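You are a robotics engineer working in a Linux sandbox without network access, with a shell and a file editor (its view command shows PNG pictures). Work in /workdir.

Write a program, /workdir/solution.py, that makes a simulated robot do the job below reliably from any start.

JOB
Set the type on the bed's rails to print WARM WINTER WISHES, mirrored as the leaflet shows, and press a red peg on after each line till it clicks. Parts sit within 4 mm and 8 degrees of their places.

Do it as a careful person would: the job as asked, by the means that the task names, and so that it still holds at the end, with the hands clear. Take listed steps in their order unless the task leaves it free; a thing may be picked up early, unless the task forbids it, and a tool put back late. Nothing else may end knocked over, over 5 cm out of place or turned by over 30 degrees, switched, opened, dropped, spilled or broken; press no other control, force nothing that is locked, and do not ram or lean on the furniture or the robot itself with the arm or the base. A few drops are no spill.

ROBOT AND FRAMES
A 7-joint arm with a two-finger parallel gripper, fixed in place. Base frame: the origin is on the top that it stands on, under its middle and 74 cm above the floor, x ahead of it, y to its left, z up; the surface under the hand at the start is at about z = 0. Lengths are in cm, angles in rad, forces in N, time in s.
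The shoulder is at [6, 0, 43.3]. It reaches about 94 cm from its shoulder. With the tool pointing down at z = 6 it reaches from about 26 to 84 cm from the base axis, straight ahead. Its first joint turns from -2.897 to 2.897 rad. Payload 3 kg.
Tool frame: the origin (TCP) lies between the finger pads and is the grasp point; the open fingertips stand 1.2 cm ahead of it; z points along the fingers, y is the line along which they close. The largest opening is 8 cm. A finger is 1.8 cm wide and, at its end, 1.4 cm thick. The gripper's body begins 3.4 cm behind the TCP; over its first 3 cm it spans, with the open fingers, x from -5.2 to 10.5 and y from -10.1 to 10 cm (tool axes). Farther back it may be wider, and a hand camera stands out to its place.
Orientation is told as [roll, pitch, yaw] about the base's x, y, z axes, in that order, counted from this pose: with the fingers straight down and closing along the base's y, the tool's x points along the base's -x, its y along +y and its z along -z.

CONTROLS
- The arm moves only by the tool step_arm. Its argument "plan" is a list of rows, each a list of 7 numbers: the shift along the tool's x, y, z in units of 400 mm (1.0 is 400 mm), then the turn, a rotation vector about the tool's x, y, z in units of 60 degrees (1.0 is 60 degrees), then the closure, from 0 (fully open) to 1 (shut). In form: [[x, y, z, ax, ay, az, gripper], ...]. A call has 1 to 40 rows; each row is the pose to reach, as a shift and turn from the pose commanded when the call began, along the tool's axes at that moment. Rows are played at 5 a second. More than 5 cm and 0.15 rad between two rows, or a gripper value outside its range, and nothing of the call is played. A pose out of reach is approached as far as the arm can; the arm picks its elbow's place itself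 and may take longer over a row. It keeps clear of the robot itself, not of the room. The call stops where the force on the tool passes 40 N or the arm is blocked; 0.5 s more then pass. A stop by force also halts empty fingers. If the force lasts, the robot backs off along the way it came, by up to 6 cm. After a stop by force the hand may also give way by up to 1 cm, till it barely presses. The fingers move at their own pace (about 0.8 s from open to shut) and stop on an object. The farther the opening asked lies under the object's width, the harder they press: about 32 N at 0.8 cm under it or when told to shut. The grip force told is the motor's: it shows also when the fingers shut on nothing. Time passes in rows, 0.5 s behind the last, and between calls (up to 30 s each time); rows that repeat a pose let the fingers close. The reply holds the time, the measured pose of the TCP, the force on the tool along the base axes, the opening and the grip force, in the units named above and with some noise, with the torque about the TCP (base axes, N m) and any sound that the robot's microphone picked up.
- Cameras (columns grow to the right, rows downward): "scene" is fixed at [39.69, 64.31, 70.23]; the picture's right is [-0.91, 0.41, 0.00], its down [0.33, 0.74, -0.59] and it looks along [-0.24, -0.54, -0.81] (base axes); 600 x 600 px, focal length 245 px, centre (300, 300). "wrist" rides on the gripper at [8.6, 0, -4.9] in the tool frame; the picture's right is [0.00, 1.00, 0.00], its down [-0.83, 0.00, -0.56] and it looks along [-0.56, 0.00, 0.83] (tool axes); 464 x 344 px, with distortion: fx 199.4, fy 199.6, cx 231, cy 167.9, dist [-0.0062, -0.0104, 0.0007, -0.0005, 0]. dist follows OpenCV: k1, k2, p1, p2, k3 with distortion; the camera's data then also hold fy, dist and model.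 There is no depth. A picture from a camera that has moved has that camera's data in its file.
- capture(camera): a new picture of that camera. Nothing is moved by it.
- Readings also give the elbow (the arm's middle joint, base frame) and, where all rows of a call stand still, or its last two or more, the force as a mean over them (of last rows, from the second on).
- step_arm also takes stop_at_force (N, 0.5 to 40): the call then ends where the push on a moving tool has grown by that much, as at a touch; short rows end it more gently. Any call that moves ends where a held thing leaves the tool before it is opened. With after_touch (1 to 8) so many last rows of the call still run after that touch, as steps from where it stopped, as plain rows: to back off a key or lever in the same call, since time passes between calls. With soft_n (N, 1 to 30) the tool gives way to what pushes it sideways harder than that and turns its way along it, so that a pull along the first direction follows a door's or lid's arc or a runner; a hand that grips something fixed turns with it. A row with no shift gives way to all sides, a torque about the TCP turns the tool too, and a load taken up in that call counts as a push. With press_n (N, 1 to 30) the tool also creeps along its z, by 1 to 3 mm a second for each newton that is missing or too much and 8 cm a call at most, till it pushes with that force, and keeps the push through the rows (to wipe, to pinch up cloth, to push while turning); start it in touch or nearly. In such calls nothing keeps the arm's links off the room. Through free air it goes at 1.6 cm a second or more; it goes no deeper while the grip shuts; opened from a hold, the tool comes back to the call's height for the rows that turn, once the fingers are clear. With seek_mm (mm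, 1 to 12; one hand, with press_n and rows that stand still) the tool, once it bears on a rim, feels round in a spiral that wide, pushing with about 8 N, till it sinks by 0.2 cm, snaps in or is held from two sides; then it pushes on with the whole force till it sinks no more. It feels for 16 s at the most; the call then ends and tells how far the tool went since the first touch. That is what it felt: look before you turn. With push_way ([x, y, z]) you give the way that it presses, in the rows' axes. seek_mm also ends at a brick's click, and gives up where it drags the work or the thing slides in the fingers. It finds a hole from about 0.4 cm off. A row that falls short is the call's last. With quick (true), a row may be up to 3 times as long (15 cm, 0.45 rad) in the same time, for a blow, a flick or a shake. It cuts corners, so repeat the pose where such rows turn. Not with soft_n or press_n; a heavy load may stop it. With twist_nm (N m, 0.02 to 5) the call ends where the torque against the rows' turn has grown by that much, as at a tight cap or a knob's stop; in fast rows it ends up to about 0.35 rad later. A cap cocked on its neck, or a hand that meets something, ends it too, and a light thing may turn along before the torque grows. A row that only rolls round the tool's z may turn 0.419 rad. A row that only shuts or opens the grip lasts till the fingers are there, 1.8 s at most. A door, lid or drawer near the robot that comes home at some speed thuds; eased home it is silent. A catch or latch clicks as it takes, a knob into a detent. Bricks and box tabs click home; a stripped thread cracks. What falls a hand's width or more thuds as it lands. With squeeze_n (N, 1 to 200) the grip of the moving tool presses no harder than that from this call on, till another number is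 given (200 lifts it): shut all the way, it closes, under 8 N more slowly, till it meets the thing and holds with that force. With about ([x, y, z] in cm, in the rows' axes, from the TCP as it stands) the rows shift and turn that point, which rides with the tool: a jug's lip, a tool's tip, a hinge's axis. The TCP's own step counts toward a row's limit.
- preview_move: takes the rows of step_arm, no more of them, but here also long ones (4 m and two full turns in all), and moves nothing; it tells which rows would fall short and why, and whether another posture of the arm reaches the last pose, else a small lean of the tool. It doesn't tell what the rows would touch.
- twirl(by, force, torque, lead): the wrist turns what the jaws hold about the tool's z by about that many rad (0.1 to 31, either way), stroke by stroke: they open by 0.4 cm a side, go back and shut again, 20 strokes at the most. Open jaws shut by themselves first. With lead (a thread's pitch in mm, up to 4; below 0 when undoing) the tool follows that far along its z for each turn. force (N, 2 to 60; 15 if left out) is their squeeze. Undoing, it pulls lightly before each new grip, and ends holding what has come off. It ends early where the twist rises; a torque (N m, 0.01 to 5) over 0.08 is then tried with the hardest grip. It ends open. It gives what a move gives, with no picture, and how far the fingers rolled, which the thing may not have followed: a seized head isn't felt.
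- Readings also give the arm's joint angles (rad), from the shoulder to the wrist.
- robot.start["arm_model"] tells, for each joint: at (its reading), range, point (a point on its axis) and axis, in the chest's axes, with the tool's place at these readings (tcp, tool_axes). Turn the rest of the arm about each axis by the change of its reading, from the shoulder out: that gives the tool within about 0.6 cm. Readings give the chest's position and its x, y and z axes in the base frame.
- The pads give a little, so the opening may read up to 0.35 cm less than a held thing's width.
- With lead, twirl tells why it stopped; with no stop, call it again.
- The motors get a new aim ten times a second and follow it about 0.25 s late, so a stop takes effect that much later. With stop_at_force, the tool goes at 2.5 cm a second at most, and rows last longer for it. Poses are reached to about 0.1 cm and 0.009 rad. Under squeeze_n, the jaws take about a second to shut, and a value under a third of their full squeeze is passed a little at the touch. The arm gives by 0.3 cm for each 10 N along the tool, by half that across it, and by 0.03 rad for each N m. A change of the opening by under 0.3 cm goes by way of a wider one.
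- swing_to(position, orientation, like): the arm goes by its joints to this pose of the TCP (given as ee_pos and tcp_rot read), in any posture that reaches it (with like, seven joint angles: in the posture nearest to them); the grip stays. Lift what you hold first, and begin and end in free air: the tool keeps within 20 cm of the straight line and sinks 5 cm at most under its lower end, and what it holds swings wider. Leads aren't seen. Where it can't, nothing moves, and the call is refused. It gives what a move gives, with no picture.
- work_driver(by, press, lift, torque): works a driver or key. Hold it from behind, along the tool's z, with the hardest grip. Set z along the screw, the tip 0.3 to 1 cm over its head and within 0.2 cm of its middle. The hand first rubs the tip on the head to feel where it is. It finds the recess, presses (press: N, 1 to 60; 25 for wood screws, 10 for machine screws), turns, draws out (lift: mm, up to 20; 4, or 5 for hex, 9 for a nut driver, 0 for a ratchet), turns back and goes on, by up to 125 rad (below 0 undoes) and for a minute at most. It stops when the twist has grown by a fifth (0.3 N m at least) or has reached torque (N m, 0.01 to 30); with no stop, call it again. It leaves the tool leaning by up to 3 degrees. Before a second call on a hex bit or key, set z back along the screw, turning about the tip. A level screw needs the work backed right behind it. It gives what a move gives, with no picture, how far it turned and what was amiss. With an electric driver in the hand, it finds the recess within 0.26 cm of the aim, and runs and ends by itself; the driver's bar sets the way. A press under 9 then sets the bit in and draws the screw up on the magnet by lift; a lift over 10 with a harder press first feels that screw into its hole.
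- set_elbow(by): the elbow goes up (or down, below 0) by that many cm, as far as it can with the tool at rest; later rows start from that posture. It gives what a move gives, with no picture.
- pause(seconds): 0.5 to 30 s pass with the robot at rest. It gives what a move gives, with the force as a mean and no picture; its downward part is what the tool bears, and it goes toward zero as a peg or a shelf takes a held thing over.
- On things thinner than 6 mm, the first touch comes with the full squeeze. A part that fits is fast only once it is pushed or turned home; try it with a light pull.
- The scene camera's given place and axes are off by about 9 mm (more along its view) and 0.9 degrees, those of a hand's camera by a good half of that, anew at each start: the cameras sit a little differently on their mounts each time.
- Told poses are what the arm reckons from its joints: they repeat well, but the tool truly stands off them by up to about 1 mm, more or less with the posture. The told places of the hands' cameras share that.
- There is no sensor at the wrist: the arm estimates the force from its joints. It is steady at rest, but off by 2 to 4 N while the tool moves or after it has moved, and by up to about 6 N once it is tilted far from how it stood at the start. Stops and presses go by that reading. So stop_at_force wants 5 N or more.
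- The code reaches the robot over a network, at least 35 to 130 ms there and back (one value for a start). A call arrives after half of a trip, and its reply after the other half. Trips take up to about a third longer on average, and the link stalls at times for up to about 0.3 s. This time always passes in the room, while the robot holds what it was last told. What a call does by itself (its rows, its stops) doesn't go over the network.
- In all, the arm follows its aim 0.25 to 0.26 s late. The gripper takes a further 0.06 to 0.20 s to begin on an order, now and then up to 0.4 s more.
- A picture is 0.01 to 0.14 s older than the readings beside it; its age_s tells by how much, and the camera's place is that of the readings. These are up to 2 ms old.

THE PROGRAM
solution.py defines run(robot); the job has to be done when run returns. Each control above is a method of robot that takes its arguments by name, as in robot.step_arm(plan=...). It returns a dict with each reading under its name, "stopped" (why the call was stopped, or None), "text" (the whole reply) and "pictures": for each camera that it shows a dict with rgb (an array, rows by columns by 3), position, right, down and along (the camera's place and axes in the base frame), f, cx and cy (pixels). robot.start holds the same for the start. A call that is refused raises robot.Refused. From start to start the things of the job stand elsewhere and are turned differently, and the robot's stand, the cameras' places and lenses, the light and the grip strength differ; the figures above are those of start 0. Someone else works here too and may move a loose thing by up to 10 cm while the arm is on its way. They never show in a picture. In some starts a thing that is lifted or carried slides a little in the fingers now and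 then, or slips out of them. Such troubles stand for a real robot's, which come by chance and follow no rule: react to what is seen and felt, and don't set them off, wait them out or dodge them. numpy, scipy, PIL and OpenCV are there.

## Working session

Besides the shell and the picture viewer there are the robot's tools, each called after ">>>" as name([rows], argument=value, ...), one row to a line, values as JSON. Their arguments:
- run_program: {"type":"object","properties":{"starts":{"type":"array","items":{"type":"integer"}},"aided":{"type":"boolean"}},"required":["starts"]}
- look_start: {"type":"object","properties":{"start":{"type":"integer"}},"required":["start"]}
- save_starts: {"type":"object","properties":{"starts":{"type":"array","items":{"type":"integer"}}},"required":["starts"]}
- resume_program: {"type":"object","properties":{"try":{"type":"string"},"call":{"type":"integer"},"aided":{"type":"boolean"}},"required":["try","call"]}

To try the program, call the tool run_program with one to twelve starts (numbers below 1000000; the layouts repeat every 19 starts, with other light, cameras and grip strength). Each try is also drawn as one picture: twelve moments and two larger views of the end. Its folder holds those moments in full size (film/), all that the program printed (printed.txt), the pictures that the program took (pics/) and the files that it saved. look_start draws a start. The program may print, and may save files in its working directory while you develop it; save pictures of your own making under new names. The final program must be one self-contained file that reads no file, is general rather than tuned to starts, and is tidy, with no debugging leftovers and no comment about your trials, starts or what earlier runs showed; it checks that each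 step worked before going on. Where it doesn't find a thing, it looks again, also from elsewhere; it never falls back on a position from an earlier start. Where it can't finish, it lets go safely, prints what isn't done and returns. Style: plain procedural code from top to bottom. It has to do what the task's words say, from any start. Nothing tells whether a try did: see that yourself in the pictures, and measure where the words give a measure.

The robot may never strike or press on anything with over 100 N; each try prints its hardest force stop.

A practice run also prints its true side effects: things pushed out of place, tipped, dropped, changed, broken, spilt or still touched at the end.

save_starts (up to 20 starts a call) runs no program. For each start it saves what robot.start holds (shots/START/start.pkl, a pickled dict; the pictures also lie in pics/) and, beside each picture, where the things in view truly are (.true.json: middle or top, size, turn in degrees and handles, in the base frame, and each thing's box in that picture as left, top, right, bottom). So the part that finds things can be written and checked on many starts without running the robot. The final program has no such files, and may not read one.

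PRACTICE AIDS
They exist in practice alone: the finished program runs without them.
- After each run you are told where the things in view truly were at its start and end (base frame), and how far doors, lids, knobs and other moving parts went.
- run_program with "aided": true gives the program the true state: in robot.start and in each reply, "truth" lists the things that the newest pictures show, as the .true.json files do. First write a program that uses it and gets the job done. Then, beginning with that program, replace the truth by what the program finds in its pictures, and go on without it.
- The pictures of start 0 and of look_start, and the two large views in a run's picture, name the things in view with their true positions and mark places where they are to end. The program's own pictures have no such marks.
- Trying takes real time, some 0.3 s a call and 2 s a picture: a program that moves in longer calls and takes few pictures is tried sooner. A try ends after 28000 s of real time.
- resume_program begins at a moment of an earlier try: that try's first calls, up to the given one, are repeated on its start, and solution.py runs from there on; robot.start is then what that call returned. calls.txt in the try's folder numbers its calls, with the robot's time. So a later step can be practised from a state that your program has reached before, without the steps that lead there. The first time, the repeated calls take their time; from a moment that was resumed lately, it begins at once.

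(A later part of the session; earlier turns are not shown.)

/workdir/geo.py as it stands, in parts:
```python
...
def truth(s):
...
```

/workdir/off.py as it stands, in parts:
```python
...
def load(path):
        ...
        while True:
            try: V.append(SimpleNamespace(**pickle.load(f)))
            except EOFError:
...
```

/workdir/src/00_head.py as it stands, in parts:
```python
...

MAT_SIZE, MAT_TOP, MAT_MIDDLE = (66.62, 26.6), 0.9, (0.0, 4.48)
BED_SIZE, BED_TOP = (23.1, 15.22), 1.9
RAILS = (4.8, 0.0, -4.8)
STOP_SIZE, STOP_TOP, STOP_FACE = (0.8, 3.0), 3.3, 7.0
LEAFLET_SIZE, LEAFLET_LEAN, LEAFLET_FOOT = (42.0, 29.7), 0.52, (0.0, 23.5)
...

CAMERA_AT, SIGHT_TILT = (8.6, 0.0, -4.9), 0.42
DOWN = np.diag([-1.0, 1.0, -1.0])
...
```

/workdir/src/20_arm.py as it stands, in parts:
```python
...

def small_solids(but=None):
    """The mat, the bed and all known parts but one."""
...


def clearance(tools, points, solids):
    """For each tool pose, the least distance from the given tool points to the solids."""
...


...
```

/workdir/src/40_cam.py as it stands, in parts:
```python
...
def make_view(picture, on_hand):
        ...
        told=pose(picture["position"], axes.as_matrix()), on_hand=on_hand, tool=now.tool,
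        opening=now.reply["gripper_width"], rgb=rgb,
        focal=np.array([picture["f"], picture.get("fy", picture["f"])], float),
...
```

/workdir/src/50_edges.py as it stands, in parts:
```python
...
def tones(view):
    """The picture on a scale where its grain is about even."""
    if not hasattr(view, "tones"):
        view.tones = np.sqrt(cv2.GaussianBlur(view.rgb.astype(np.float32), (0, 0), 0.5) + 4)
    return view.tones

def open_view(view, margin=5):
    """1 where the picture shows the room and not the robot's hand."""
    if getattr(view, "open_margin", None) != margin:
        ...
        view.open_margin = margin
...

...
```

View /workdir/a.png

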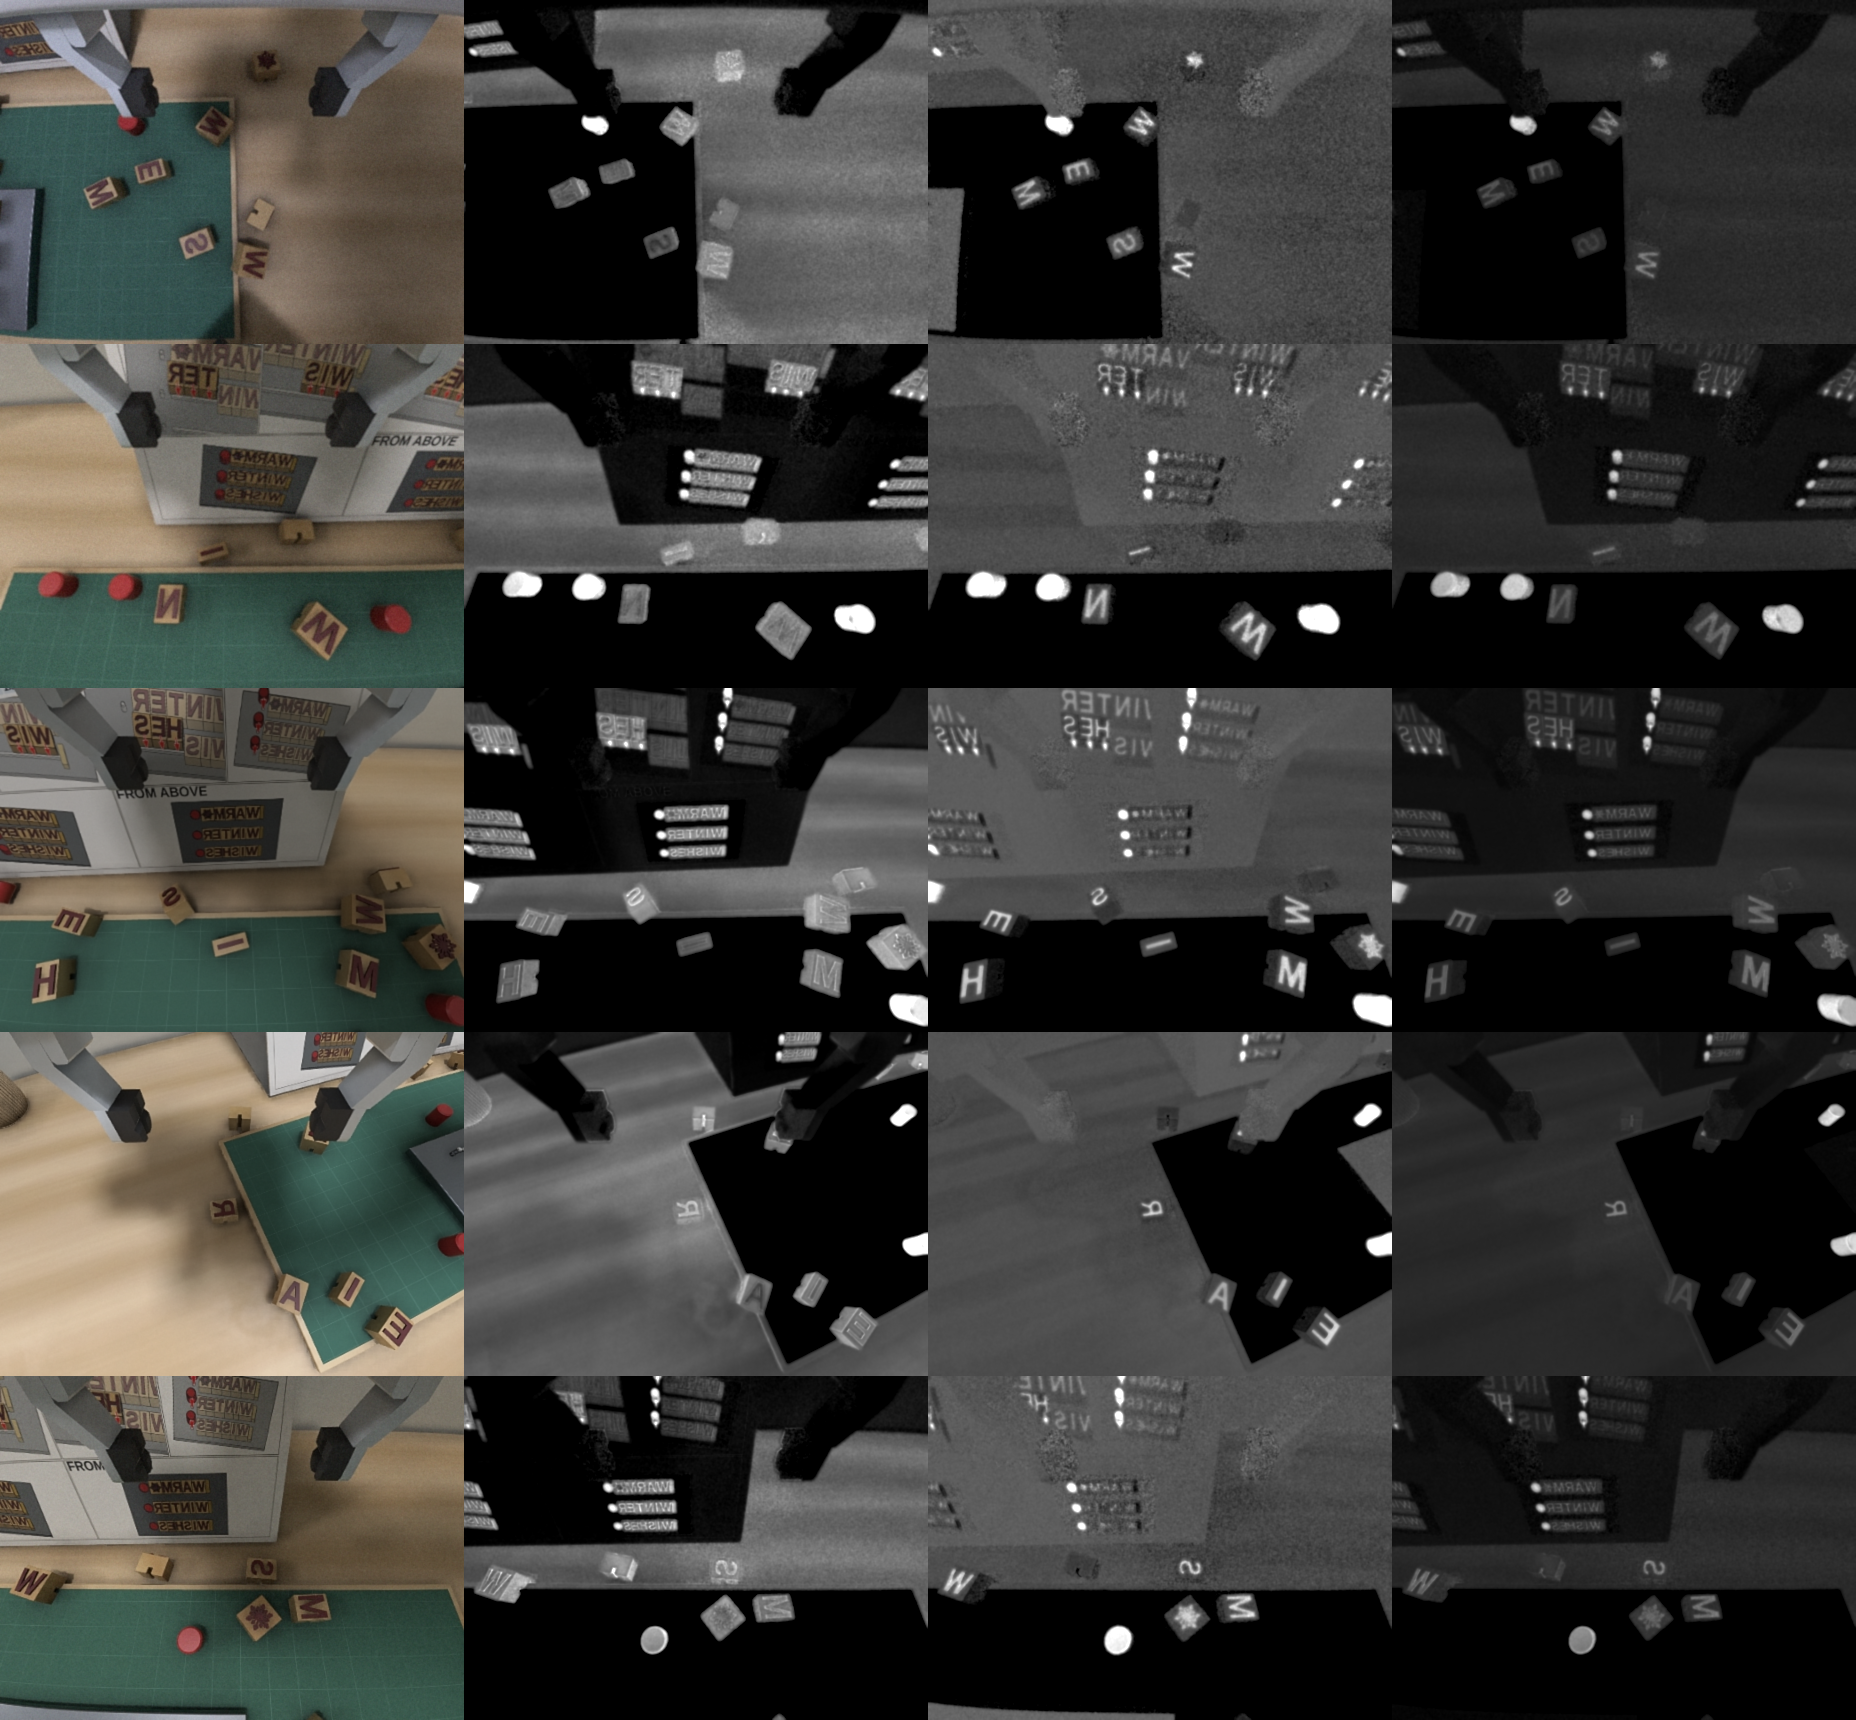

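```bash
cd /workdir && cat > src/60_parts.py <<'EOF'


# ---------------------------------------------------------------- fitting a part to pictures

def new_part(kind, frame, width=None):
    size = (2 * PEG_RADIUS, 2 * PEG_RADIUS, PEG_HEIGHT) if kind == PEG else (width or WIDTHS[kind], BLOCK_LENGTH, BLOCK_HEIGHT)
    return SimpleNamespace(kind=kind, pose=frame, size=np.array(size), score=0.0, slot=None)


def corners_of(part):
    if part.kind != PEG:
        return carry(part.pose, grid(*[(-half, half) for half in part.size / 2]))
    angles, ends = grid(np.radians(np.arange(0, 360, 15)), (-0.5, 0.5)).T
    return carry(part.pose, np.c_[np.cos(angles) * PEG_RADIUS, np.sin(angles) * PEG_RADIUS, ends * PEG_HEIGHT])


def ground(points):
    """The height of the table, the mat or the bed under points."""
    at = local(now.bed, points)[..., :2]
    on_mat = (np.abs(at - MAT_MIDDLE) < np.array(MAT_SIZE) / 2 + MAT_RIM).all(-1)
    return np.where((np.abs(at) < np.array(BED_SIZE) / 2).all(-1), BED_TOP, on_mat * MAT_TOP)


def learn_wood(views):
    """Notes the table's colour, against which all other colours are judged."""
    spots = carry(now.bed, grid(np.arange(-44, 44.0, 2), (-17, -14, -11, 20), [0]))
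    seen = np.vstack([sample(view.rgb, project(view, spots))[sees(view, spots, 40)] for view in views])
    logs = np.log(seen + 10.0)
    now.wood = np.float32(np.median(logs - logs.mean(1, keepdims=True), 0))


def hue(view, mix):
    """A map of how far the picture's colour differs from the table's in one way."""
    if mix not in view.maps:
        logs = np.log(cv2.GaussianBlur(view.rgb.astype(np.float32), (0, 0), 0.7) + 10)
        view.maps[mix] = (logs - now.wood) @ np.float32(mix)
    return view.maps[mix]


def sees(view, points, within=100):
    eye = camera_of(view)[:3, 3]
    return (sample(open_view(view), project(view, points)) > 0.99) & (np.linalg.norm(points - eye, axis=-1) < within)


@lru_cache(None)
def part_edges(kind, width):
    """Points on a part's edges, with their directions, the normals of the two faces there and their sort."""
    rows = []

    def add(start, end, one, other, sort, spacing):
        points, directions, _ = edge_points([(start, end)], spacing, min(0.1, np.linalg.norm(end - start) / 4))
        rows.extend((point, direction, one, other, (sort,) * 3) for point, direction in zip(points, directions))

    if kind == PEG:
        angles = np.radians(np.arange(0, 361, 10))
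        ring, axis = PEG_RADIUS * np.c_[np.cos(angles), np.sin(angles), 0 * angles], UP * PEG_HEIGHT / 2
        for a, b in zip(ring, ring[1:]):
            add(a - axis, a + axis, turn(z=-np.radians(5)) @ a, turn(z=np.radians(5)) @ a, ROUND, 0.25)
            for side in (-1, 1):
                add(a + side * axis, b + side * axis, a + b, side * UP, ROUND, 1)
    else:
        end, slit, foot = BLOCK_LENGTH / 2, GROOVE_WIDTH / 2, -BLOCK_HEIGHT / 2
        top, roof, across = -foot - RELIEF, foot + GROOVE_DEPTH, np.array([width / 2, 0, 0])
        profile = np.array([(0, slit, foot), (0, end, foot), (0, end, top), (0, -end, top), (0, -end, foot),
                            (0, -slit, foot), (0, -slit, roof), (0, slit, roof)])
        normals = np.cross(np.roll(profile, -1, 0) - profile, across)
        for k, (a, b) in enumerate(zip(profile, np.roll(profile, -1, 0))):
            for side in (-across, across):
                if k < 5:
                    add(a + side, b + side, side, normals[k], CREASE, 0.3)
                else:
                    add(*(a + side, b + side)[::1 if side[0] > 0 else -1], side, side, DARK, 0.12)
            if k in (0, 5):
                add(*(a - across, a + across)[::1 if k else -1], -UP, -UP, DARK, 0.3)
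            elif k < 5:
                add(a - across, a + across, normals[k - 1], normals[k], CREASE, 0.3)
        for polygon in GLYPHS.get(kind, []):
            corners = np.c_[np.array(polygon) / 10, np.full(len(polygon), -foot)]
            for a, b in zip(corners, np.roll(corners, -1, 0)):
                add(a, b, UP, np.cross(UP, b - a), GLYPH, 0.25)
    points, directions, one, other, sorts = np.array(rows, float).transpose(1, 0, 2)
    return points, directions, unit(one), unit(other), sorts[:, 0]


def facing_edges(part, eyes):
    """The part's edge points as eyes in its own frame see them, and which of them show."""
    points, _, one, other, sorts = part_edges(part.kind, part.size[0])
    sight = unit(eyes[..., None, :] - points)
    first, second = (sight * one).sum(-1), (sight * other).sum(-1)
    shown = np.select([sorts == CREASE, sorts == ROUND], [np.maximum(first, second) > 0.03, first * second < 0], first > 0.3)
    return points - ((sorts == GLYPH) & (second > 0))[..., None] * UP * RELIEF, shown


def other_solids(part):
    """What may hide a part: its neighbours, the mat, the bed, the stops, the leaflet and the stand."""
    return ([(other.pose, other.size / 2) for other in now.parts
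             if other is not part and 1.2 < apart(other.pose, part.pose)[0] < 10]
            + [(frame, half - 0.05) for frame, half in fixtures()] + big_solids()[4:6])


def edges_seen(view, part, reach, solids):
    """The part's edge points that a view should show, and what the search across each of them finds."""
    eye = camera_of(view)[:3, 3]
    _, directions, one, other, sorts = part_edges(part.kind, part.size[0])
    points, shown = facing_edges(part, local(part.pose, eye))
    spots, directions = carry(part.pose, points), directions @ part.pose[:3, :3].T
    shown &= sees(view, spots) & ~hidden(eye, spots + 0.1 * UP, solids)
    places, normals, weights = np.zeros((len(spots), 2)), np.zeros((len(spots), 2)), np.zeros(len(spots))
    outward = np.sign((np.cross(directions, eye - spots) * (spots - part.pose[:3, 3])).sum(1))
    directions = np.where((sorts == ROUND)[:, None], directions * outward[:, None], directions)
    searches = ((sorts == CREASE, tones(view), False, 0.25), (sorts == ROUND, redness(view), True, 0.03),
                (np.isin(sorts, (DARK, GLYPH)), darkness(view), True, 0.25))
    for chosen, image, signed, usual in searches:
        chosen = chosen & shown
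        if chosen.any():
            places[chosen], normals[chosen], strength = seek_edges(view, image, spots[chosen], directions[chosen], reach, signed)
            weights[chosen] = strength ** 2 / (strength ** 2 + usual ** 2)
    return spots[shown], places[shown], normals[shown], weights[shown], sorts[shown]


def darkness(view):
    if "dark" not in view.maps:
        view.maps["dark"] = -tones(view)[..., 1]
    return view.maps["dark"]


def redness(view):
    if "red" not in view.maps:
        view.maps["red"] = np.clip(hue(view, RED), 0.3, 0.9) * 0.25
    return view.maps["red"]


def rest_terms(part):
    """Equations for a small motion that would set the part down on its ground, if it lies near enough."""
    middle, axes = part.pose[:3, 3], part.pose[:3, :3]
    corners = corners_of(part)
    upward = axes[:, np.abs(axes[2]).argmax()]
    upward = upward * np.sign(upward[2])
    if part.kind == PEG and abs(axes[2, 2]) < 0.7:
        upward = unit(UP - axes[:, 2] * axes[2, 2])
    gap = ground(middle) - middle[2] + ((middle - corners) @ upward).max()
    if upward[2] > 0.985 and abs(gap) < 0.45:
        return np.eye(6)[2:5] * 60, np.r_[gap, np.cross(upward, UP)[:2]] * 60
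    lowest = corners[corners[:, 2].argmin()]
    gap = ground(lowest) - lowest[2]
    firm = 15 * (abs(gap) < 0.45)
    return np.r_[UP, np.cross(lowest - middle, UP)][None] * firm, np.array([gap * firm])


def fit_part(part, views, reaches=(3, 2.5, 2, 1.5, 1.5), terms=rest_terms):
    """Moves a part until its edges lie on those in the pictures; its score tells how well they do."""
    solids = other_solids(part)
    for count, reach in enumerate(reaches):
        middle, slopes, misses, weights, sizes = part.pose[:3, 3], [], [], [], []
        for view in views:
            spots, places, normals, weight, sorts = edges_seen(view, part, reach, solids)
            pixels = project(view, spots + 0.01 * np.eye(4, 3)[:, None])
            slope = ((pixels[:3] - pixels[3]) * normals).sum(2).T / 0.01
            slopes.append(np.c_[slope, np.cross(spots - middle, slope)])
            misses.append(((places - pixels[3]) * normals).sum(1))
            weights.append(weight)
            sizes.append(np.full(len(spots), 1 / np.sum((camera_of(view)[:3, 3] - middle) ** 2)))
        slopes, misses, weights, sizes = (np.concatenate(column) for column in (slopes, misses, weights, sizes))
        rows, wanted = terms(part) if count or len(reaches) < 3 else (np.eye(6)[2:5] * 5, np.zeros(3))
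        step = np.zeros(6)
        for _ in range(4):
            robust = weights / (1 + ((misses - slopes @ step) / (0.3 * reach)) ** 2) ** 2
            step = np.linalg.solve(slopes.T @ (slopes * robust[:, None]) + rows.T @ rows + 10 * np.eye(6),
                                   slopes.T @ (robust * misses) + rows.T @ wanted)
        part.pose = pose(middle + step[:3], turn(*step[3:]) @ part.pose[:3, :3])
    support = weights / (1 + ((misses - slopes @ step) / 0.7) ** 4)
    part.score = (support * sizes).sum() / (sizes.sum() + 10 / 400)
    return part


@lru_cache(None)
def glyph_picture(letter):
    """The letter's ink, a pixel to the half millimetre with its middle at 40, as blurred as the camera sees it."""
    picture = np.zeros((81, 81), np.uint8)
    cv2.fillPoly(picture, [np.int32((np.array(polygon) * 2 + 40) * 16) for polygon in GLYPHS[letter]], 255, shift=4)
    return cv2.GaussianBlur(picture.astype(np.float32) / 255, (0, 0), 2.0)


def ink_on(face, points, views):
    """The ink at points of a plane, averaged over the views that face it; None where too few do."""
    spots, total, weight = carry(face, points), 0, 0
    for view in views:
        sight = camera_of(view)[:3, 3] - face[:3, 3]
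        squareness = unit(sight) @ face[:3, 2]
        if squareness > 0.25:
            pixels = project(view, spots)
            worth = sample(open_view(view, 2), pixels) * (squareness / (sight @ sight) * 400) ** 3
            total, weight = total + worth * np.clip(sample(hue(view, INK), pixels), 0, 0.45), weight + worth
    return total / (weight + 1e-9) if np.mean(weight > 0) > 0.75 else None


def ink_match(part, views):
    """How well the ink on the block's face agrees with its letter, from 0 to 1."""
    points = grid(np.arange(-1.6, 1.61, 0.08), np.arange(-1.44, 1.45, 0.08), [0])
    points = points[np.abs(points[:, 0]) < part.size[0] / 2 + 0.1]
    ink = ink_on(part.pose @ pose(UP * (BLOCK_HEIGHT - RELIEF) / 2), points, views)
    if ink is None or ink.std() < 0.025:
        return 0.0
    return np.corrcoef(ink, sample(glyph_picture(part.kind), points[:, :2] * 20 + 40))[0, 1]


# ---------------------------------------------------------------- finding parts

@lru_cache(None)
def glyph_bank():
    """Every letter at every turn, on a disc of points, ready for correlation."""
    cells = grid(np.arange(-13, 14), np.arange(-13, 14))
    cells = cells[np.hypot(*cells.T) < 13.5]
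    choices = [(letter, angle) for letter in GLYPHS for angle in np.radians(np.arange(0, 360, 8))]
    bank = np.array([sample(glyph_picture(letter), cells @ turn(z=angle)[:2, :2] * 2.5 + 40) for letter, angle in choices])
    return cells, choices, np.float32(unit(bank - bank.mean(1, keepdims=True)))


def letter_guesses(faces, views, count):
    """The blocks whose letters best explain the ink on one of the given planes."""
    cells, choices, bank = glyph_bank()
    shifts = grid(np.arange(-11, 12), np.arange(-11, 12))
    points = grid(np.arange(-24, 25) / 8, np.arange(-24, 25) / 8, [0])
    guesses = []
    for face in faces:
        ink = ink_on(face, points, views)
        if ink is not None and ink.std() > 0.015:
            windows = np.float32(ink)[((shifts[:, None] + cells + 24) * [49, 1]).sum(2)]
            windows -= windows.mean(1, keepdims=True)
            match = (windows / (np.linalg.norm(windows, axis=1, keepdims=True) + 0.2)) @ bank.T
            for k in np.argsort(-match.max(0))[:40]:
                shift = shifts[match[:, k].argmax()] / 8
                frame = face @ flat_pose(*shift, choices[k][1], (RELIEF - BLOCK_HEIGHT) / 2)
                guesses.append((match[:, k].max(), new_part(choices[k][0], frame)))
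    return distinct([guess for guess in guesses if guess[0] > 0.4], count)


def distinct(guesses, count):
    """The best of scored guesses that differ from each other."""
    kept = []
    for _, part in sorted(guesses, key=lambda guess: -guess[0]):
        if len(kept) < count and not any(other.kind == part.kind and abs(other.size[0] - part.size[0]) < 0.1
                                         and apart(other.pose, part.pose)[1] < 0.5 for other in kept):
            kept.append(part)
    return kept


def slopes_of(view, blur):
    """The picture's structure tensor."""
    if ("slopes", blur) not in view.maps:
        across, down = (cv2.Sobel(tones(view), cv2.CV_32F, k, 1 - k, scale=1 / 8) for k in (1, 0))
        tensor = np.dstack([(across * across).sum(2), (across * down).sum(2), (down * down).sum(2)])
        view.maps["slopes", blur] = cv2.GaussianBlur(tensor, (0, 0), blur)
    return view.maps["slopes", blur]


def shape_guesses(spot, views, parts, count):
    """Turns and shifts each given part over the ground near a spot, and keeps those whose edges fit best."""
    shifts = grid(np.arange(-1.2, 1.21, 0.2), np.arange(-1.2, 1.21, 0.2), [0])
    guesses = []
    for part in parts:
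        height = -corners_of(part)[:, 2].min() + ground(spot)
        frames = np.array([flat_pose(*spot[:2], yaw, height) @ part.pose for yaw in np.radians(np.arange(0, 360, 12))])
        directions = part_edges(part.kind, part.size[0])[1]
        total, weight = 0, 1e-9
        for view in views[:3]:
            eye = camera_of(view)[:3, 3]
            points, shown = facing_edges(part, ((eye - frames[:, :3, 3])[:, None] @ frames[:, :3, :3])[:, 0])
            order = np.argsort(~shown, axis=1, kind="stable")[:, :shown.sum(1).max():2]
            rows = np.arange(len(frames))[:, None]
            spots = points[rows, order] @ frames[:, :3, :3].transpose(0, 2, 1) + frames[:, None, :3, 3]
            pixels = project(view, spots)
            along = unit(project(view, spots + 0.05 * directions[order] @ frames[:, :3, :3].transpose(0, 2, 1)) - pixels)
            moves = project(view, frames[0, :3, 3] + shifts) - project(view, frames[0, :3, 3])
            xx, xy, yy = np.moveaxis(sample(slopes_of(view, 0.8), np.float32(pixels) + np.float32(moves)[:, None, None]), -1, 0)
            x, y = np.float32(np.moveaxis(along, -1, 0))
            answer = (xx * (y * y - 0.5 * x * x) + yy * (x * x - 0.5 * y * y) - 3 * xy * x * y) / (xx + yy + 0.06)
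            worth = shown[rows, order] * sees(view, spots) / np.sum((eye - spot) ** 2)
            total, weight = total + (np.maximum(answer, 0) * worth).sum(2), weight + worth.sum(1)
        match = total / (weight + 5 / 400)
        guesses += [(match[:, k].max(), new_part(part.kind, shifted(frames[k], shifts[match[:, k].argmax()]), part.size[0]))
                    for k in np.argsort(-match.max(0))[:6]]
    return distinct(guesses, count)


def colour_fit(part, views):
    """How well the colours on a part's faces suit its kind and its pose, from 0 to 1."""
    points = grid(*[np.linspace(-0.33, 0.33, 4) * size for size in part.size])
    worth = []
    for view in views:
        eye = local(part.pose, camera_of(view)[:3, 3])
        for axis in range(3):
            face = np.unique(np.where(np.arange(3) == axis, np.sign(eye[axis]) * part.size[axis] / 2, points), axis=0)
            spots = carry(part.pose, points if part.kind == PEG else face)
            spots = spots[sees(view, spots) & ~hidden(camera_of(view)[:3, 3], spots, other_solids(part))]
            squareness = unit(eye - face.mean(0))[axis] * np.sign(eye[axis])
            if len(spots) > 8 and squareness > 0.2:
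                warm, ink, red = (sample(hue(view, mix), project(view, spots)) for mix in (WARM, INK, RED))
                if part.kind == PEG:
                    good = np.mean(red > 0.35)
                elif axis == 2 and eye[2] > 0:
                    good = min(1, np.mean(ink > 0.1) / 0.15) * np.mean((warm > -0.3) & (red < 0.75))
                else:
                    good = np.mean((warm > -0.05) & (ink < 0.12))
                worth.append((good, squareness / (eye @ eye)))
    return np.average(np.array(worth)[:, 0], weights=np.array(worth)[:, 1]) if worth else 0.0


def judged(part, views):
    """Fits a guess to the views and weighs its edges, its colours and its letter together."""
    fit_part(part, views)
    part.read = ink_match(part, views) if part.kind in GLYPHS else 0.0
    part.colour = colour_fit(part, views)
    part.worth = part.score * part.colour * (part.read + 0.3 if part.kind in GLYPHS else 1.0)
    return part


def nearest_views(spot, views, count=4):
    near = [view for view in views if sees(view, spot, 42)]
    return sorted(near, key=lambda view: np.linalg.norm(camera_of(view)[:3, 3] - spot))[:count]


def identify(spot, views):
    """The part that best explains what the views show at a spot, or None."""
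    views = nearest_views(spot, views)
    if not views:
        return None
    around = spot + grid((-0.8, 0, 0.8), (-0.8, 0, 0.8), [0])
    levels = np.unique(ground(spot + 2 * (around - spot)))
    leans = [turn(z=heading) @ turn(y=0.4) for heading in np.radians(np.arange(0, 360, 45))]
    rests = [np.eye(3), turn(y=np.pi / 2), turn(x=np.pi / 2), turn(x=np.pi)]
    if np.mean([sample(hue(view, RED), project(view, around)) for view in views[:2]], 0).max() > 0.55:
        pegs = [new_part(PEG, pose(axes=axes)) for axes in (rests[0], rests[1], leans[0])]
        best = max((judged(part, views) for part in shape_guesses(spot, views, pegs, 4)), key=lambda part: part.worth)
        if best.worth > 0.5:
            return best
    flat = [pose((*spot[:2], level + BLOCK_HEIGHT)) for level in levels]
    leaning = [pose((*spot[:2], levels[0] + 1.7), axes) @ pose(UP * 1.1) for axes in leans]
    blocks = [new_part(UNREAD, pose(axes=axes), width) for axes in rests for width in (1.3, 2.0, 2.4, 3.0)]
    tried = []
    for guess in (lambda: letter_guesses(flat, views, 3), lambda: letter_guesses(leaning, views, 3),
                  lambda: shape_guesses(spot, views, blocks, 8)):
        tried += [judged(part, views) for part in guess()]
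        best = max(tried, key=lambda part: part.worth, default=None)
        if best and best.read > 0.85 and best.worth > 0.75:
            break
    return best


def lively_spots(views, middle, reach):
    """Places near a point where the views show corners in the colours of parts that no known part explains."""
    xs, ys = (np.arange(-far, far, 0.4) + at for at, far in zip(local(now.bed, middle), reach))
    spots = carry(now.bed, grid(xs, ys, [0]))
    spots[:, 2] = ground(spots) + 1.3
    total, weight = 0, 1e-9
    for view in views:
        eye = camera_of(view)[:3, 3]
        usable = (hue(view, WARM) > -0.1) | (hue(view, INK) > 0.25)
        usable = np.uint8(usable * open_view(view, 8))
        for part in now.parts + [new_part("W", now.bed @ pose((STOP_FACE + 0.4, rail, BED_TOP + 0.3)), 0.8) for rail in RAILS]:
            grown = part.pose[:3, 3] + 1.25 * (corners_of(part) - part.pose[:3, 3])
            if (local(camera_of(view), grown)[:, 2] > 2).all():
                cv2.fillConvexPoly(usable, cv2.convexHull(np.int32(project(view, grown))), 0)
        tensor = slopes_of(view, 0.8)
        tensor = tensor * (usable / (tensor[..., 0] + tensor[..., 2] + 0.15))[..., None]
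        xx, xy, yy = cv2.split(cv2.GaussianBlur(tensor, (0, 0), 7))
        corners = (xx + yy) / 2 - np.hypot((xx - yy) / 2, xy)
        worth = (sees(view, spots, 42) & ~hidden(eye, spots, big_solids()[4:6])) / np.sum((spots - eye) ** 2, 1) ** 2
        total, weight = total + worth * sample(corners, project(view, spots)), weight + worth
    lively = np.float32(total / weight).reshape(len(xs), len(ys))
    lively = cv2.GaussianBlur(lively, (0, 0), 1.2)
    peaks = ((lively == cv2.dilate(lively, np.ones((5, 5)))) & (lively > 0.02)).ravel()
    peaks &= np.min([box_distance(solid, spots) for solid in big_solids()[1:5]], 0) > 0.5
    order = np.argsort(-lively.ravel()[peaks])
    return spots[peaks][order], lively.ravel()[peaks][order]
EOF
python3 - <<'EOF'
s=open('/workdir/src/00_head.py').read()
s=s.replace('MAT_SIZE, MAT_TOP, MAT_MIDDLE = (66.62, 26.6), 0.9, (0.0, 4.48)','MAT_SIZE, MAT_RIM, MAT_TOP, MAT_MIDDLE = (66.62, 26.6), 0.4, 0.9, (0.0, 4.48)')
s=s.replace('RAILS = (4.8, 0.0, -4.8)\n','RAILS, RAIL_TOP = (4.8, 0.0, -4.8), 2.5\nSTUDS, STUD_TOP = (-6.94, -7.12, -7.02), 3.1\n')
s=s.replace('CAMERA_AT, SIGHT','UNREAD = "?"\nCREASE, ROUND, DARK, GLYPH = range(4)\nWARM, INK, RED = (1, 0, -1), (1, -2, 1), (1, -1, 0)\nCAMERA_AT, SIGHT')
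open('/workdir/src/00_head.py','w').write(s)
s=open('/workdir/src/20_arm.py').read()
a=s.index('def small_solids'); b=s.index('def clearance')
s=s[:a]+'''def fixtures():
    """The mat, the bed and the stops."""
    middle, half = np.array(MAT_MIDDLE), np.array(MAT_SIZE) / 2 + MAT_RIM
    return [box((*(middle - half), -5), (*(middle + half), MAT_TOP), now.bed),
            box((-BED_SIZE[0] / 2, -BED_SIZE[1] / 2, -5), (BED_SIZE[0] / 2, BED_SIZE[1] / 2, BED_TOP), now.bed)
            ] + [box((STOP_FACE, rail - 1.5, 0), (STOP_FACE + STOP_SIZE[0], rail + 1.5, STOP_TOP), now.bed) for rail in RAILS]


def small_solids(but=None):
    """The fixtures with the rails and the studs, and all known parts but one."""
    rails = [box((stud + 1.25, rail - 0.2, 0), (STOP_FACE, rail + 0.2, RAIL_TOP), now.bed) for stud, rail in zip(STUDS, RAILS)]
    studs = [box((stud - 0.3, rail - 0.3, 0), (stud + 0.3, rail + 0.3, STUD_TOP), now.bed) for stud, rail in zip(STUDS, RAILS)]
    return fixtures() + rails + studs + [(part.pose, part.size / 2) for part in now.parts if part is not but]


'''+s[b:]
open('/workdir/src/20_arm.py','w').write(s)
s=open('/workdir/src/40_cam.py').read()
s=s.replace('opening=now.reply["gripper_width"], rgb=rgb,','opening=now.reply["gripper_width"], rgb=rgb, maps={},')
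open('/workdir/src/40_cam.py','w').write(s)
s=open('/workdir/src/50_edges.py').read()
s=s.replace('''    if not hasattr(view, "tones"):
        view.tones = np.sqrt(cv2.GaussianBlur(view.rgb.astype(np.float32), (0, 0), 0.5) + 4)
    return view.tones''','''    if "tones" not in view.maps:
        view.maps["tones"] = np.sqrt(cv2.GaussianBlur(view.rgb.astype(np.float32), (0, 0), 0.5) + 4)
    return view.maps["tones"]''')
s=s.replace('if getattr(view, "open_margin", None) != margin:','if ("open", margin) not in view.maps:')
s=s.replace('''        view.open = cv2.erode(mask, np.ones((2 * margin + 1,) * 2, np.uint8)).astype(np.float32)
        view.open[[0, -1]] = view.open[:, [0, -1]] = 0
        view.open_margin = margin
    return view.open''','''        mask = cv2.erode(mask, np.ones((2 * margin + 1,) * 2, np.uint8)).astype(np.float32)
        mask[[0, -1]] = mask[:, [0, -1]] = 0
        view.maps["open", margin] = mask
    return view.maps["open", margin]''')
open('/workdir/src/50_edges.py','w').write(s)
s=open('/workdir/off.py').read()
s=s.replace("V.append(SimpleNamespace(**pickle.load(f)))","V.append(SimpleNamespace(maps={},**pickle.load(f)))")
s+='''
def prep(run):
    d=lib.DBG; lib.DBG=lambda *a:None
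    s,W=calib(run); find_leaflet(W[:16]); learn_wood(W[:16]); lib.DBG=d
    return s,W
def short(t):
    n=t['name']; return '*' if 'snow' in n else 'o' if 'peg' in n else n.split()[1].upper() if 'letter' in n else n
def crop(v,c,half=3.2,px=160,parts=()):
    cam=camera_of(v); d=np.linalg.norm(c-cam[:3,3]); p=project(v,c); r=half*200/local(cam,c)[2]
    k=px/(2*r); M=np.array([[-k,0,px/2+k*p[0]],[0,-k,px/2+k*p[1]]])
    im=cv2.warpAffine(v.rgb[:,:,::-1],M,(px,px),flags=cv2.INTER_CUBIC)
    im=np.clip(im*(170/max(np.percentile(im,95),40)),0,255).astype(np.uint8).copy()
    for part in parts:
        pts,shown=facing_edges(part,local(part.pose,cam[:3,3]))
        q=project(v,carry(part.pose,pts[shown]))@M[:,:2].T+M[:,2]
        for a in q: cv2.circle(im,(int(a[0]*8),int(a[1]*8)),6,(255,255,0),-1,cv2.LINE_AA,3)
    return im
'''
open('/workdir/off.py','w').write(s)
EOF
./build.sh exp1.py; cat > t8.py <<'EOF'
from off import *
import time
for name in sys.argv[1:]:
    run=[r for r in RUNS if r.endswith('start'+name)][0]
    s,W=prep(run); W=W[:16]; T=truth(s%19)
    t0=time.time(); spots,st=lively_spots(W,carry(now.bed,(0,-1,0)),(52,32)); print(run,len(spots),time.time()-t0)
    ims=[]
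    for sp,a in zip(spots,st):
        if any(box_distance((p.pose,p.size/2),sp)<0.3 for p in now.parts): print('skip',a); continue
        t0=time.time(); p=identify(sp,W); dt=time.time()-t0
        t=min(T,key=lambda t:np.linalg.norm(np.array(t['centre'])-(sp if p is None else p.pose[:3,3])))
        if p is None: print('none',local(now.bed,sp),a); continue
        d=p.pose[:3,3]-t['centre']
        print('%2d %.3f %s w%.1f sc %.2f rd %.2f col %.2f worth %.2f tilt %3.0f  %.1fs'%(len(ims),a,p.kind,p.size[0],p.score,p.read,p.colour,p.worth,np.degrees(np.arccos(p.pose[2,2])),dt),local(now.bed,sp)[:2].round(0),*((short(t),t['tilt'],d.round(2),round((np.degrees(yaw_of(p.pose))-t['yaw']+180)%360-180),(sp-t['centre'])[:2].round(1)) if np.linalg.norm(d)<2 else ()))
        if p.worth>0.45: now.parts.append(p)
        im=crop(nearest_views(sp,W)[0],sp,parts=[p],px=200); cv2.putText(im,'%d %s %.2f'%(len(ims),p.kind,p.worth),(2,14),0,0.5,(255,255,255)); ims.append(im)
    mont(ims,9,1,'a.png')
EOF
python3 t8.py 5
```

```text
runs/005_start5 124 0.5016119480133057
 0 0.271 ? w3.0 sc 0.43 rd 0.00 col 1.00 worth 0.43 tilt   0  0.5s [38. 23.] * 0 [-0.13  0.26 -0.04] -91 [-0.1 -0.4]
 1 0.253 E w1.9 sc 0.33 rd 0.95 col 1.00 worth 0.41 tilt   0  0.8s [-1. 19.] E 0 [ 0.06  0.09 -0.04] 0 [ 0.1 -0.7]
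 2 0.248 ? w2.0 sc 0.45 rd 0.00 col 1.00 worth 0.45 tilt   0  0.8s [ -6. -14.] R 0 [ 0.04  0.1  -0.04] 180 [0.1 0.4]
 3 0.247 S w2.2 sc 0.42 rd 0.96 col 1.00 worth 0.52 tilt   0  0.8s [ 4. 19.]
 4 0.244 ? w2.4 sc 0.42 rd 0.00 col 0.98 worth 0.41 tilt   0  0.5s [35. -1.] W 19 [ 0.47 -0.1  -0.54] 178 [0.1 0.6]
 5 0.241 ? w2.4 sc 0.45 rd 0.00 col 1.00 worth 0.45 tilt   0  0.5s [ -4. -21.] T 0 [-0.01  0.01 -0.04] 178 [0.7 0.4]
 6 0.232 ? w2.0 sc 0.37 rd 0.00 col 0.71 worth 0.26 tilt   0  0.6s [-21. -11.]
 7 0.227 ? w3.0 sc 0.44 rd 0.00 col 1.00 worth 0.44 tilt  90  0.5s [36.  4.] I 90 [0.2  0.07 0.8 ] -109 [0.6 0.5]
 8 0.226 ? w2.0 sc 0.57 rd 0.00 col 1.00 worth 0.57 tilt   0  0.8s [-16.  15.] R 0 [ 0.09  0.07 -0.04] 2 [ 0.1 -0.2]
 9 0.226 ? w2.4 sc 0.61 rd 0.00 col 0.96 worth 0.58 tilt   0  0.8s [20.  7.] M 0 [ 0.02  0.1  -0.04] 179 [-0.2 -0.3]
10 0.225 S w2.2 sc 0.46 rd 0.96 col 0.98 worth 0.57 tilt   1  0.7s [30.  1.] S 0 [-0.06  0.09 -0.04] 1 [-0.   0.2]
11 0.214 ? w3.0 sc 0.70 rd 0.00 col 0.99 worth 0.70 tilt   0  0.5s [33. 14.] W 0 [-0.04  0.05 -0.04] 180 [-1.  -0.5]
12 0.213 ? w3.0 sc 0.67 rd 0.00 col 0.98 worth 0.66 tilt   0  0.8s [-24.  12.] W 0 [ 0.07  0.05 -0.04] 0 [0.4 0.2]
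13 0.210 ? w2.0 sc 0.52 rd 0.00 col 0.98 worth 0.51 tilt   1  0.8s [ 4. 10.] H 0 [-0.01  0.01 -0.05] 0 [ 0.  -0.1]
14 0.209 ? w2.0 sc 0.61 rd 0.00 col 0.95 worth 0.58 tilt   0  0.9s [24.  9.] E 0 [ 0.01  0.06 -0.05] 0 [0.2 0.4]
skip 0.20677163
15 0.205 ? w2.0 sc 0.50 rd 0.00 col 1.00 worth 0.50 tilt  90  0.8s [-18. -12.] A 90 [-0.   -0.01 -0.1 ] 3 [ 0.2 -0.7]
16 0.203 ? w2.4 sc 0.30 rd 0.00 col 1.00 worth 0.30 tilt   0  0.5s [37. -1.] W 19 [-0.04 -0.38 -0.54] 101 [-1.3 -0.8]
17 0.193 ? w2.0 sc 0.59 rd 0.00 col 1.00 worth 0.59 tilt   0  0.8s [-27.   3.] N 0 [ 0.01  0.04 -0.04] 1 [-0.1  0.5]
18 0.171 ? w1.3 sc 0.48 rd 0.00 col 1.00 worth 0.48 tilt   0  0.5s [-38.  -9.] I 0 [-0.02  0.01 -0.04] 178 [ 1.1 -0.8]
skip 0.17017443
19 0.167 ? w2.0 sc 0.41 rd 0.00 col 0.23 worth 0.10 tilt   0  1.0s [-19.   3.]
20 0.137 * w2.7 sc 0.23 rd 0.83 col 0.54 worth 0.14 tilt   0  1.0s [22. 15.]
21 0.134 ? w3.0 sc 0.28 rd 0.00 col 0.55 worth 0.15 tilt 178  0.4s [-34.  -9.]
22 0.125 ? w1.3 sc 0.29 rd 0.00 col 0.84 worth 0.24 tilt  85  0.5s [-34.  18.]
23 0.122 ? w2.4 sc 0.37 rd 0.00 col 0.57 worth 0.21 tilt 175  0.5s [34. 18.]
24 0.100 ? w1.3 sc 0.31 rd 0.00 col 1.00 worth 0.31 tilt 180  0.2s [ 26. -11.]
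25 0.098 ? w1.3 sc 0.31 rd 0.00 col 0.78 worth 0.24 tilt  90  0.5s [-36.   5.]
26 0.093 ? w3.0 sc 0.32 rd 0.00 col 1.00 worth 0.32 tilt  90  0.2s [37. -8.]
27 0.085 ? w1.3 sc 0.20 rd 0.00 col 1.00 worth 0.20 tilt  90  0.2s [-47.  25.]
28 0.080 ? w2.0 sc 0.18 rd 0.00 col 1.00 worth 0.18 tilt  90  0.2s [48. -8.]
29 0.079 ? w1.3 sc 0.23 rd 0.00 col 0.76 worth 0.17 tilt  90  0.5s [21. 23.]
30 0.078 ? w2.4 sc 0.17 rd 0.00 col 1.00 worth 0.17 tilt  90  0.5s [28. 29.]
31 0.077 ? w1.3 sc 0.24 rd 0.00 col 1.00 worth 0.24 tilt  90  0.2s [-46.   7.]
32 0.077 ? w2.4 sc 0.19 rd 0.00 col 1.00 worth 0.19 tilt  90  0.2s [48.  3.]
33 0.077 ? w3.0 sc 0.25 rd 0.00 col 0.81 worth 0.20 tilt  90  0.2s [-44.   7.]
34 0.076 ? w3.0 sc 0.19 rd 0.00 col 1.00 worth 0.19 tilt  90  0.5s [31. 27.]
35 0.076 ? w1.3 sc 0.28 rd 0.00 col 0.97 worth 0.28 tilt  90  0.3s [-36.  -6.]
36 0.075 ? w2.0 sc 0.19 rd 0.00 col 1.00 worth 0.19 tilt 180  0.2s [46. -5.]
37 0.074 ? w1.3 sc 0.38 rd 0.00 col 0.86 worth 0.33 tilt  90  0.4s [-36.  14.]
38 0.074 ? w2.4 sc 0.18 rd 0.00 col 1.00 worth 0.18 tilt  90  0.2s [52. 21.]
39 0.073 ? w2.0 sc 0.14 rd 0.00 col 1.00 worth 0.14 tilt  90  0.2s [49. 19.]
40 0.072 ? w1.3 sc 0.17 rd 0.00 col 1.00 worth 0.17 tilt 180  0.3s [49.  8.]
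41 0.070 ? w1.3 sc 0.26 rd 0.00 col 0.91 worth 0.23 tilt  90  0.6s [-18.  20.]
42 0.070 ? w2.0 sc 0.18 rd 0.00 col 1.00 worth 0.18 tilt 180  0.3s [34. 31.]
43 0.070 ? w3.0 sc 0.17 rd 0.00 col 1.00 worth 0.17 tilt  90  0.5s [-40.  21.]
44 0.070 ? w2.0 sc 0.16 rd 0.00 col 1.00 worth 0.16 tilt 180  0.2s [46. 17.]
45 0.070 ? w1.3 sc 0.20 rd 0.00 col 1.00 worth 0.20 tilt 180  0.3s [-42.  25.]
46 0.070 ? w3.0 sc 0.25 rd 0.00 col 0.90 worth 0.22 tilt  90  0.5s [12. 20.]
47 0.069 ? w2.4 sc 0.15 rd 0.00 col 1.00 worth 0.15 tilt 180  0.2s [52. -0.]
48 0.069 ? w3.0 sc 0.16 rd 0.00 col 1.00 worth 0.16 tilt 180  0.5s [-35.  23.]
49 0.068 ? w1.3 sc 0.17 rd 0.00 col 0.90 worth 0.15 tilt  90  0.3s [43. 10.]
50 0.068 ? w3.0 sc 0.16 rd 0.00 col 1.00 worth 0.16 tilt  90  0.2s [52. -4.]
51 0.068 ? w2.4 sc 0.24 rd 0.00 col 0.91 worth 0.22 tilt 180  0.5s [23. 25.]
52 0.068 ? w2.0 sc 0.18 rd 0.00 col 1.00 worth 0.18 tilt  90  0.2s [48. 21.]
53 0.068 ? w2.4 sc 0.17 rd 0.00 col 1.00 worth 0.17 tilt  90  0.3s [52. 13.]
54 0.068 ? w3.0 sc 0.16 rd 0.00 col 1.00 worth 0.16 tilt  90  0.3s [-42.  28.]
55 0.067 ? w1.3 sc 0.19 rd 0.00 col 0.99 worth 0.19 tilt  90  0.5s [-39.  17.]
56 0.066 ? w2.4 sc 0.22 rd 0.00 col 1.00 worth 0.22 tilt  90  0.3s [-40.   6.]
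57 0.066 ? w1.3 sc 0.22 rd 0.00 col 0.96 worth 0.21 tilt  90  0.5s [-31.  20.]
58 0.066 ? w1.3 sc 0.24 rd 0.00 col 1.00 worth 0.24 tilt 180  0.2s [44. 21.]
59 0.064 ? w1.3 sc 0.23 rd 0.00 col 1.00 worth 0.23 tilt   0  0.2s [41. -8.]
60 0.064 ? w1.3 sc 0.16 rd 0.00 col 1.00 worth 0.16 tilt  90  0.2s [46. -1.]
61 0.063 ? w2.0 sc 0.17 rd 0.00 col 0.88 worth 0.15 tilt  90  0.3s [48. 12.]
62 0.063 ? w2.4 sc 0.16 rd 0.00 col 1.00 worth 0.16 tilt  90  0.2s [46. 24.]
63 0.063 ? w3.0 sc 0.18 rd 0.00 col 0.82 worth 0.14 tilt  90  0.2s [46. 25.]
64 0.063 ? w2.4 sc 0.20 rd 0.00 col 0.71 worth 0.14 tilt  90  0.5s [-12. -12.]
65 0.063 ? w1.3 sc 0.34 rd 0.00 col 1.00 worth 0.34 tilt 180  0.3s [22. 30.]
66 0.062 ? w2.0 sc 0.14 rd 0.00 col 1.00 worth 0.14 tilt  90  0.4s [-28.  25.]
67 0.062 ? w1.3 sc 0.24 rd 0.00 col 0.84 worth 0.20 tilt  90  0.5s [18. 21.]
68 0.061 ? w3.0 sc 0.20 rd 0.00 col 1.00 worth 0.20 tilt  90  0.2s [42. -0.]
69 0.061 ? w1.3 sc 0.27 rd 0.00 col 0.90 worth 0.24 tilt 180  0.5s [-11.  20.]
70 0.060 ? w1.3 sc 0.22 rd 0.00 col 0.67 worth 0.15 tilt  90  0.4s [-37.  -0.]
71 0.059 ? w1.3 sc 0.21 rd 0.00 col 0.88 worth 0.19 tilt  90  0.4s [-36.  -1.]
72 0.059 ? w2.0 sc 0.17 rd 0.00 col 0.90 worth 0.15 tilt  90  0.4s [-10. -17.]
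73 0.059 ? w3.0 sc 0.13 rd 0.00 col 0.92 worth 0.12 tilt  90  0.5s [-12. -18.]
74 0.059 ? w1.3 sc 0.15 rd 0.00 col 0.95 worth 0.14 tilt 180  0.3s [-51.  15.]
75 0.059 ? w3.0 sc 0.13 rd 0.00 col 1.00 worth 0.13 tilt 180  0.4s [-31.  29.]
76 0.058 ? w2.4 sc 0.18 rd 0.00 col 1.00 worth 0.18 tilt  90  0.3s [-31. -15.]
77 0.058 ? w3.0 sc 0.14 rd 0.00 col 0.79 worth 0.11 tilt  90  0.5s [-15. -17.]
78 0.057 ? w3.0 sc 0.20 rd 0.00 col 1.00 worth 0.20 tilt  90  0.3s [39. 16.]
79 0.057 ? w1.3 sc 0.15 rd 0.00 col 0.93 worth 0.14 tilt  90  0.5s [-36.  29.]
80 0.056 ? w3.0 sc 0.13 rd 0.00 col 1.00 worth 0.13 tilt 180  0.3s [ 16. -20.]
81 0.055 ? w1.3 sc 0.26 rd 0.00 col 1.00 worth 0.26 tilt  90  0.2s [-46.  -5.]
82 0.055 ? w1.3 sc 0.25 rd 0.00 col 0.94 worth 0.24 tilt 180  0.5s [ 11. -11.]
83 0.055 ? w3.0 sc 0.13 rd 0.00 col 1.00 worth 0.13 tilt 180  0.3s [-46.  -4.]
84 0.055 ? w1.3 sc 0.21 rd 0.00 col 0.76 worth 0.16 tilt 180  0.6s [-24.  23.]
85 0.053 ? w3.0 sc 0.15 rd 0.00 col 1.00 worth 0.15 tilt 180  0.3s [-48.  15.]
86 0.053 ? w3.0 sc 0.18 rd 0.00 col 0.84 worth 0.16 tilt  90  0.5s [27. 23.]
87 0.052 ? w2.0 sc 0.15 rd 0.00 col 1.00 worth 0.15 tilt 180  0.3s [ 14. -17.]
88 0.052 ? w1.3 sc 0.27 rd 0.00 col 0.71 worth 0.19 tilt  90  0.5s [  6. -11.]
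89 0.051 ? w1.3 sc 0.17 rd 0.00 col 0.85 worth 0.15 tilt 180  0.6s [-25.  31.]
90 0.051 ? w1.3 sc 0.17 rd 0.00 col 1.00 worth 0.17 tilt  90  0.2s [ 10. -25.]
91 0.051 ? w1.3 sc 0.15 rd 0.00 col 0.96 worth 0.14 tilt  90  0.5s [-27.  31.]
92 0.050 ? w1.3 sc 0.34 rd 0.00 col 0.84 worth 0.29 tilt 180  0.3s [ 14. -11.]
93 0.050 ? w3.0 sc 0.14 rd 0.00 col 0.80 worth 0.11 tilt  90  0.3s [ 12. -23.]
94 0.049 ? w3.0 sc 0.20 rd 0.00 col 0.74 worth 0.15 tilt  90  0.5s [  4. -11.]
95 0.048 ? w2.4 sc 0.16 rd 0.00 col 1.00 worth 0.16 tilt  90  0.2s [ 19. -13.]
96 0.047 ? w1.3 sc 0.13 rd 0.00 col 0.84 worth 0.11 tilt  90  0.2s [-52. -14.]
97 0.047 ? w3.0 sc 0.13 rd 0.00 col 0.95 worth 0.12 tilt  90  0.4s [-44.  -0.]
98 0.047 ? w2.4 sc 0.14 rd 0.00 col 0.57 worth 0.08 tilt   0  0.2s [-51.  21.]
99 0.046 ? w3.0 sc 0.13 rd 0.00 col 0.81 worth 0.11 tilt 180  0.3s [-11. -23.]
100 0.046 ? w3.0 sc 0.12 rd 0.00 col 1.00 worth 0.12 tilt  90  0.2s [-52.  27.]
101 0.046 ? w2.0 sc 0.14 rd 0.00 col 0.81 worth 0.12 tilt  90  0.5s [  2. -15.]
102 0.046 ? w1.3 sc 0.14 rd 0.00 col 0.72 worth 0.10 tilt  90  0.5s [ 10. -19.]
103 0.046 ? w2.0 sc 0.14 rd 0.00 col 0.79 worth 0.11 tilt  90  0.4s [  8. -18.]
104 0.046 ? w2.0 sc 0.13 rd 0.00 col 0.65 worth 0.09 tilt  90  0.5s [-13. -22.]
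105 0.045 ? w2.4 sc 0.12 rd 0.00 col 0.67 worth 0.08 tilt  90  0.4s [  7. -15.]
106 0.044 ? w2.0 sc 0.11 rd 0.00 col 1.00 worth 0.11 tilt  90  0.3s [  2. -25.]
107 0.044 ? w3.0 sc 0.12 rd 0.00 col 0.58 worth 0.07 tilt  90  0.2s [-51. -16.]
108 0.043 ? w1.3 sc 0.14 rd 0.00 col 1.00 worth 0.14 tilt 180  0.2s [-50.  19.]
109 0.043 ? w3.0 sc 0.13 rd 0.00 col 0.97 worth 0.12 tilt 180  0.3s [ 16. -14.]
110 0.042 ? w1.3 sc 0.11 rd 0.00 col 0.76 worth 0.09 tilt  90  0.3s [-18. -23.]
111 0.041 ? w2.0 sc 0.11 rd 0.00 col 1.00 worth 0.11 tilt  90  0.3s [-23. -23.]
112 0.041 ? w1.3 sc 0.12 rd 0.00 col 1.00 worth 0.12 tilt  90  0.2s [-52. -11.]
113 0.041 ? w1.3 sc 0.12 rd 0.00 col 0.98 worth 0.12 tilt 180  0.2s [-26. -23.]
114 0.041 ? w2.0 sc 0.08 rd 0.00 col 1.00 worth 0.08 tilt  90  0.2s [-10. -25.]
115 0.040 ? w2.0 sc 0.11 rd 0.00 col 0.73 worth 0.08 tilt 180  0.2s [-46. -17.]
116 0.040 ? w1.3 sc 0.11 rd 0.00 col 1.00 worth 0.11 tilt 180  0.2s [-31. -23.]
117 0.039 ? w2.4 sc 0.11 rd 0.00 col 1.00 worth 0.11 tilt  90  0.2s [-16. -25.]
118 0.038 ? w3.0 sc 0.11 rd 0.00 col 0.85 worth 0.09 tilt  90  0.3s [-52.   1.]
119 0.037 ? w2.0 sc 0.08 rd 0.00 col 0.34 worth 0.03 tilt  90  0.2s [-46. -19.]
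120 0.036 ? w1.3 sc 0.11 rd 0.00 col 1.00 worth 0.11 tilt 180  0.2s [-34. -22.]
121 0.035 ? w3.0 sc 0.10 rd 0.00 col 0.06 worth 0.01 tilt   0  0.2s [-52. -19.]
```

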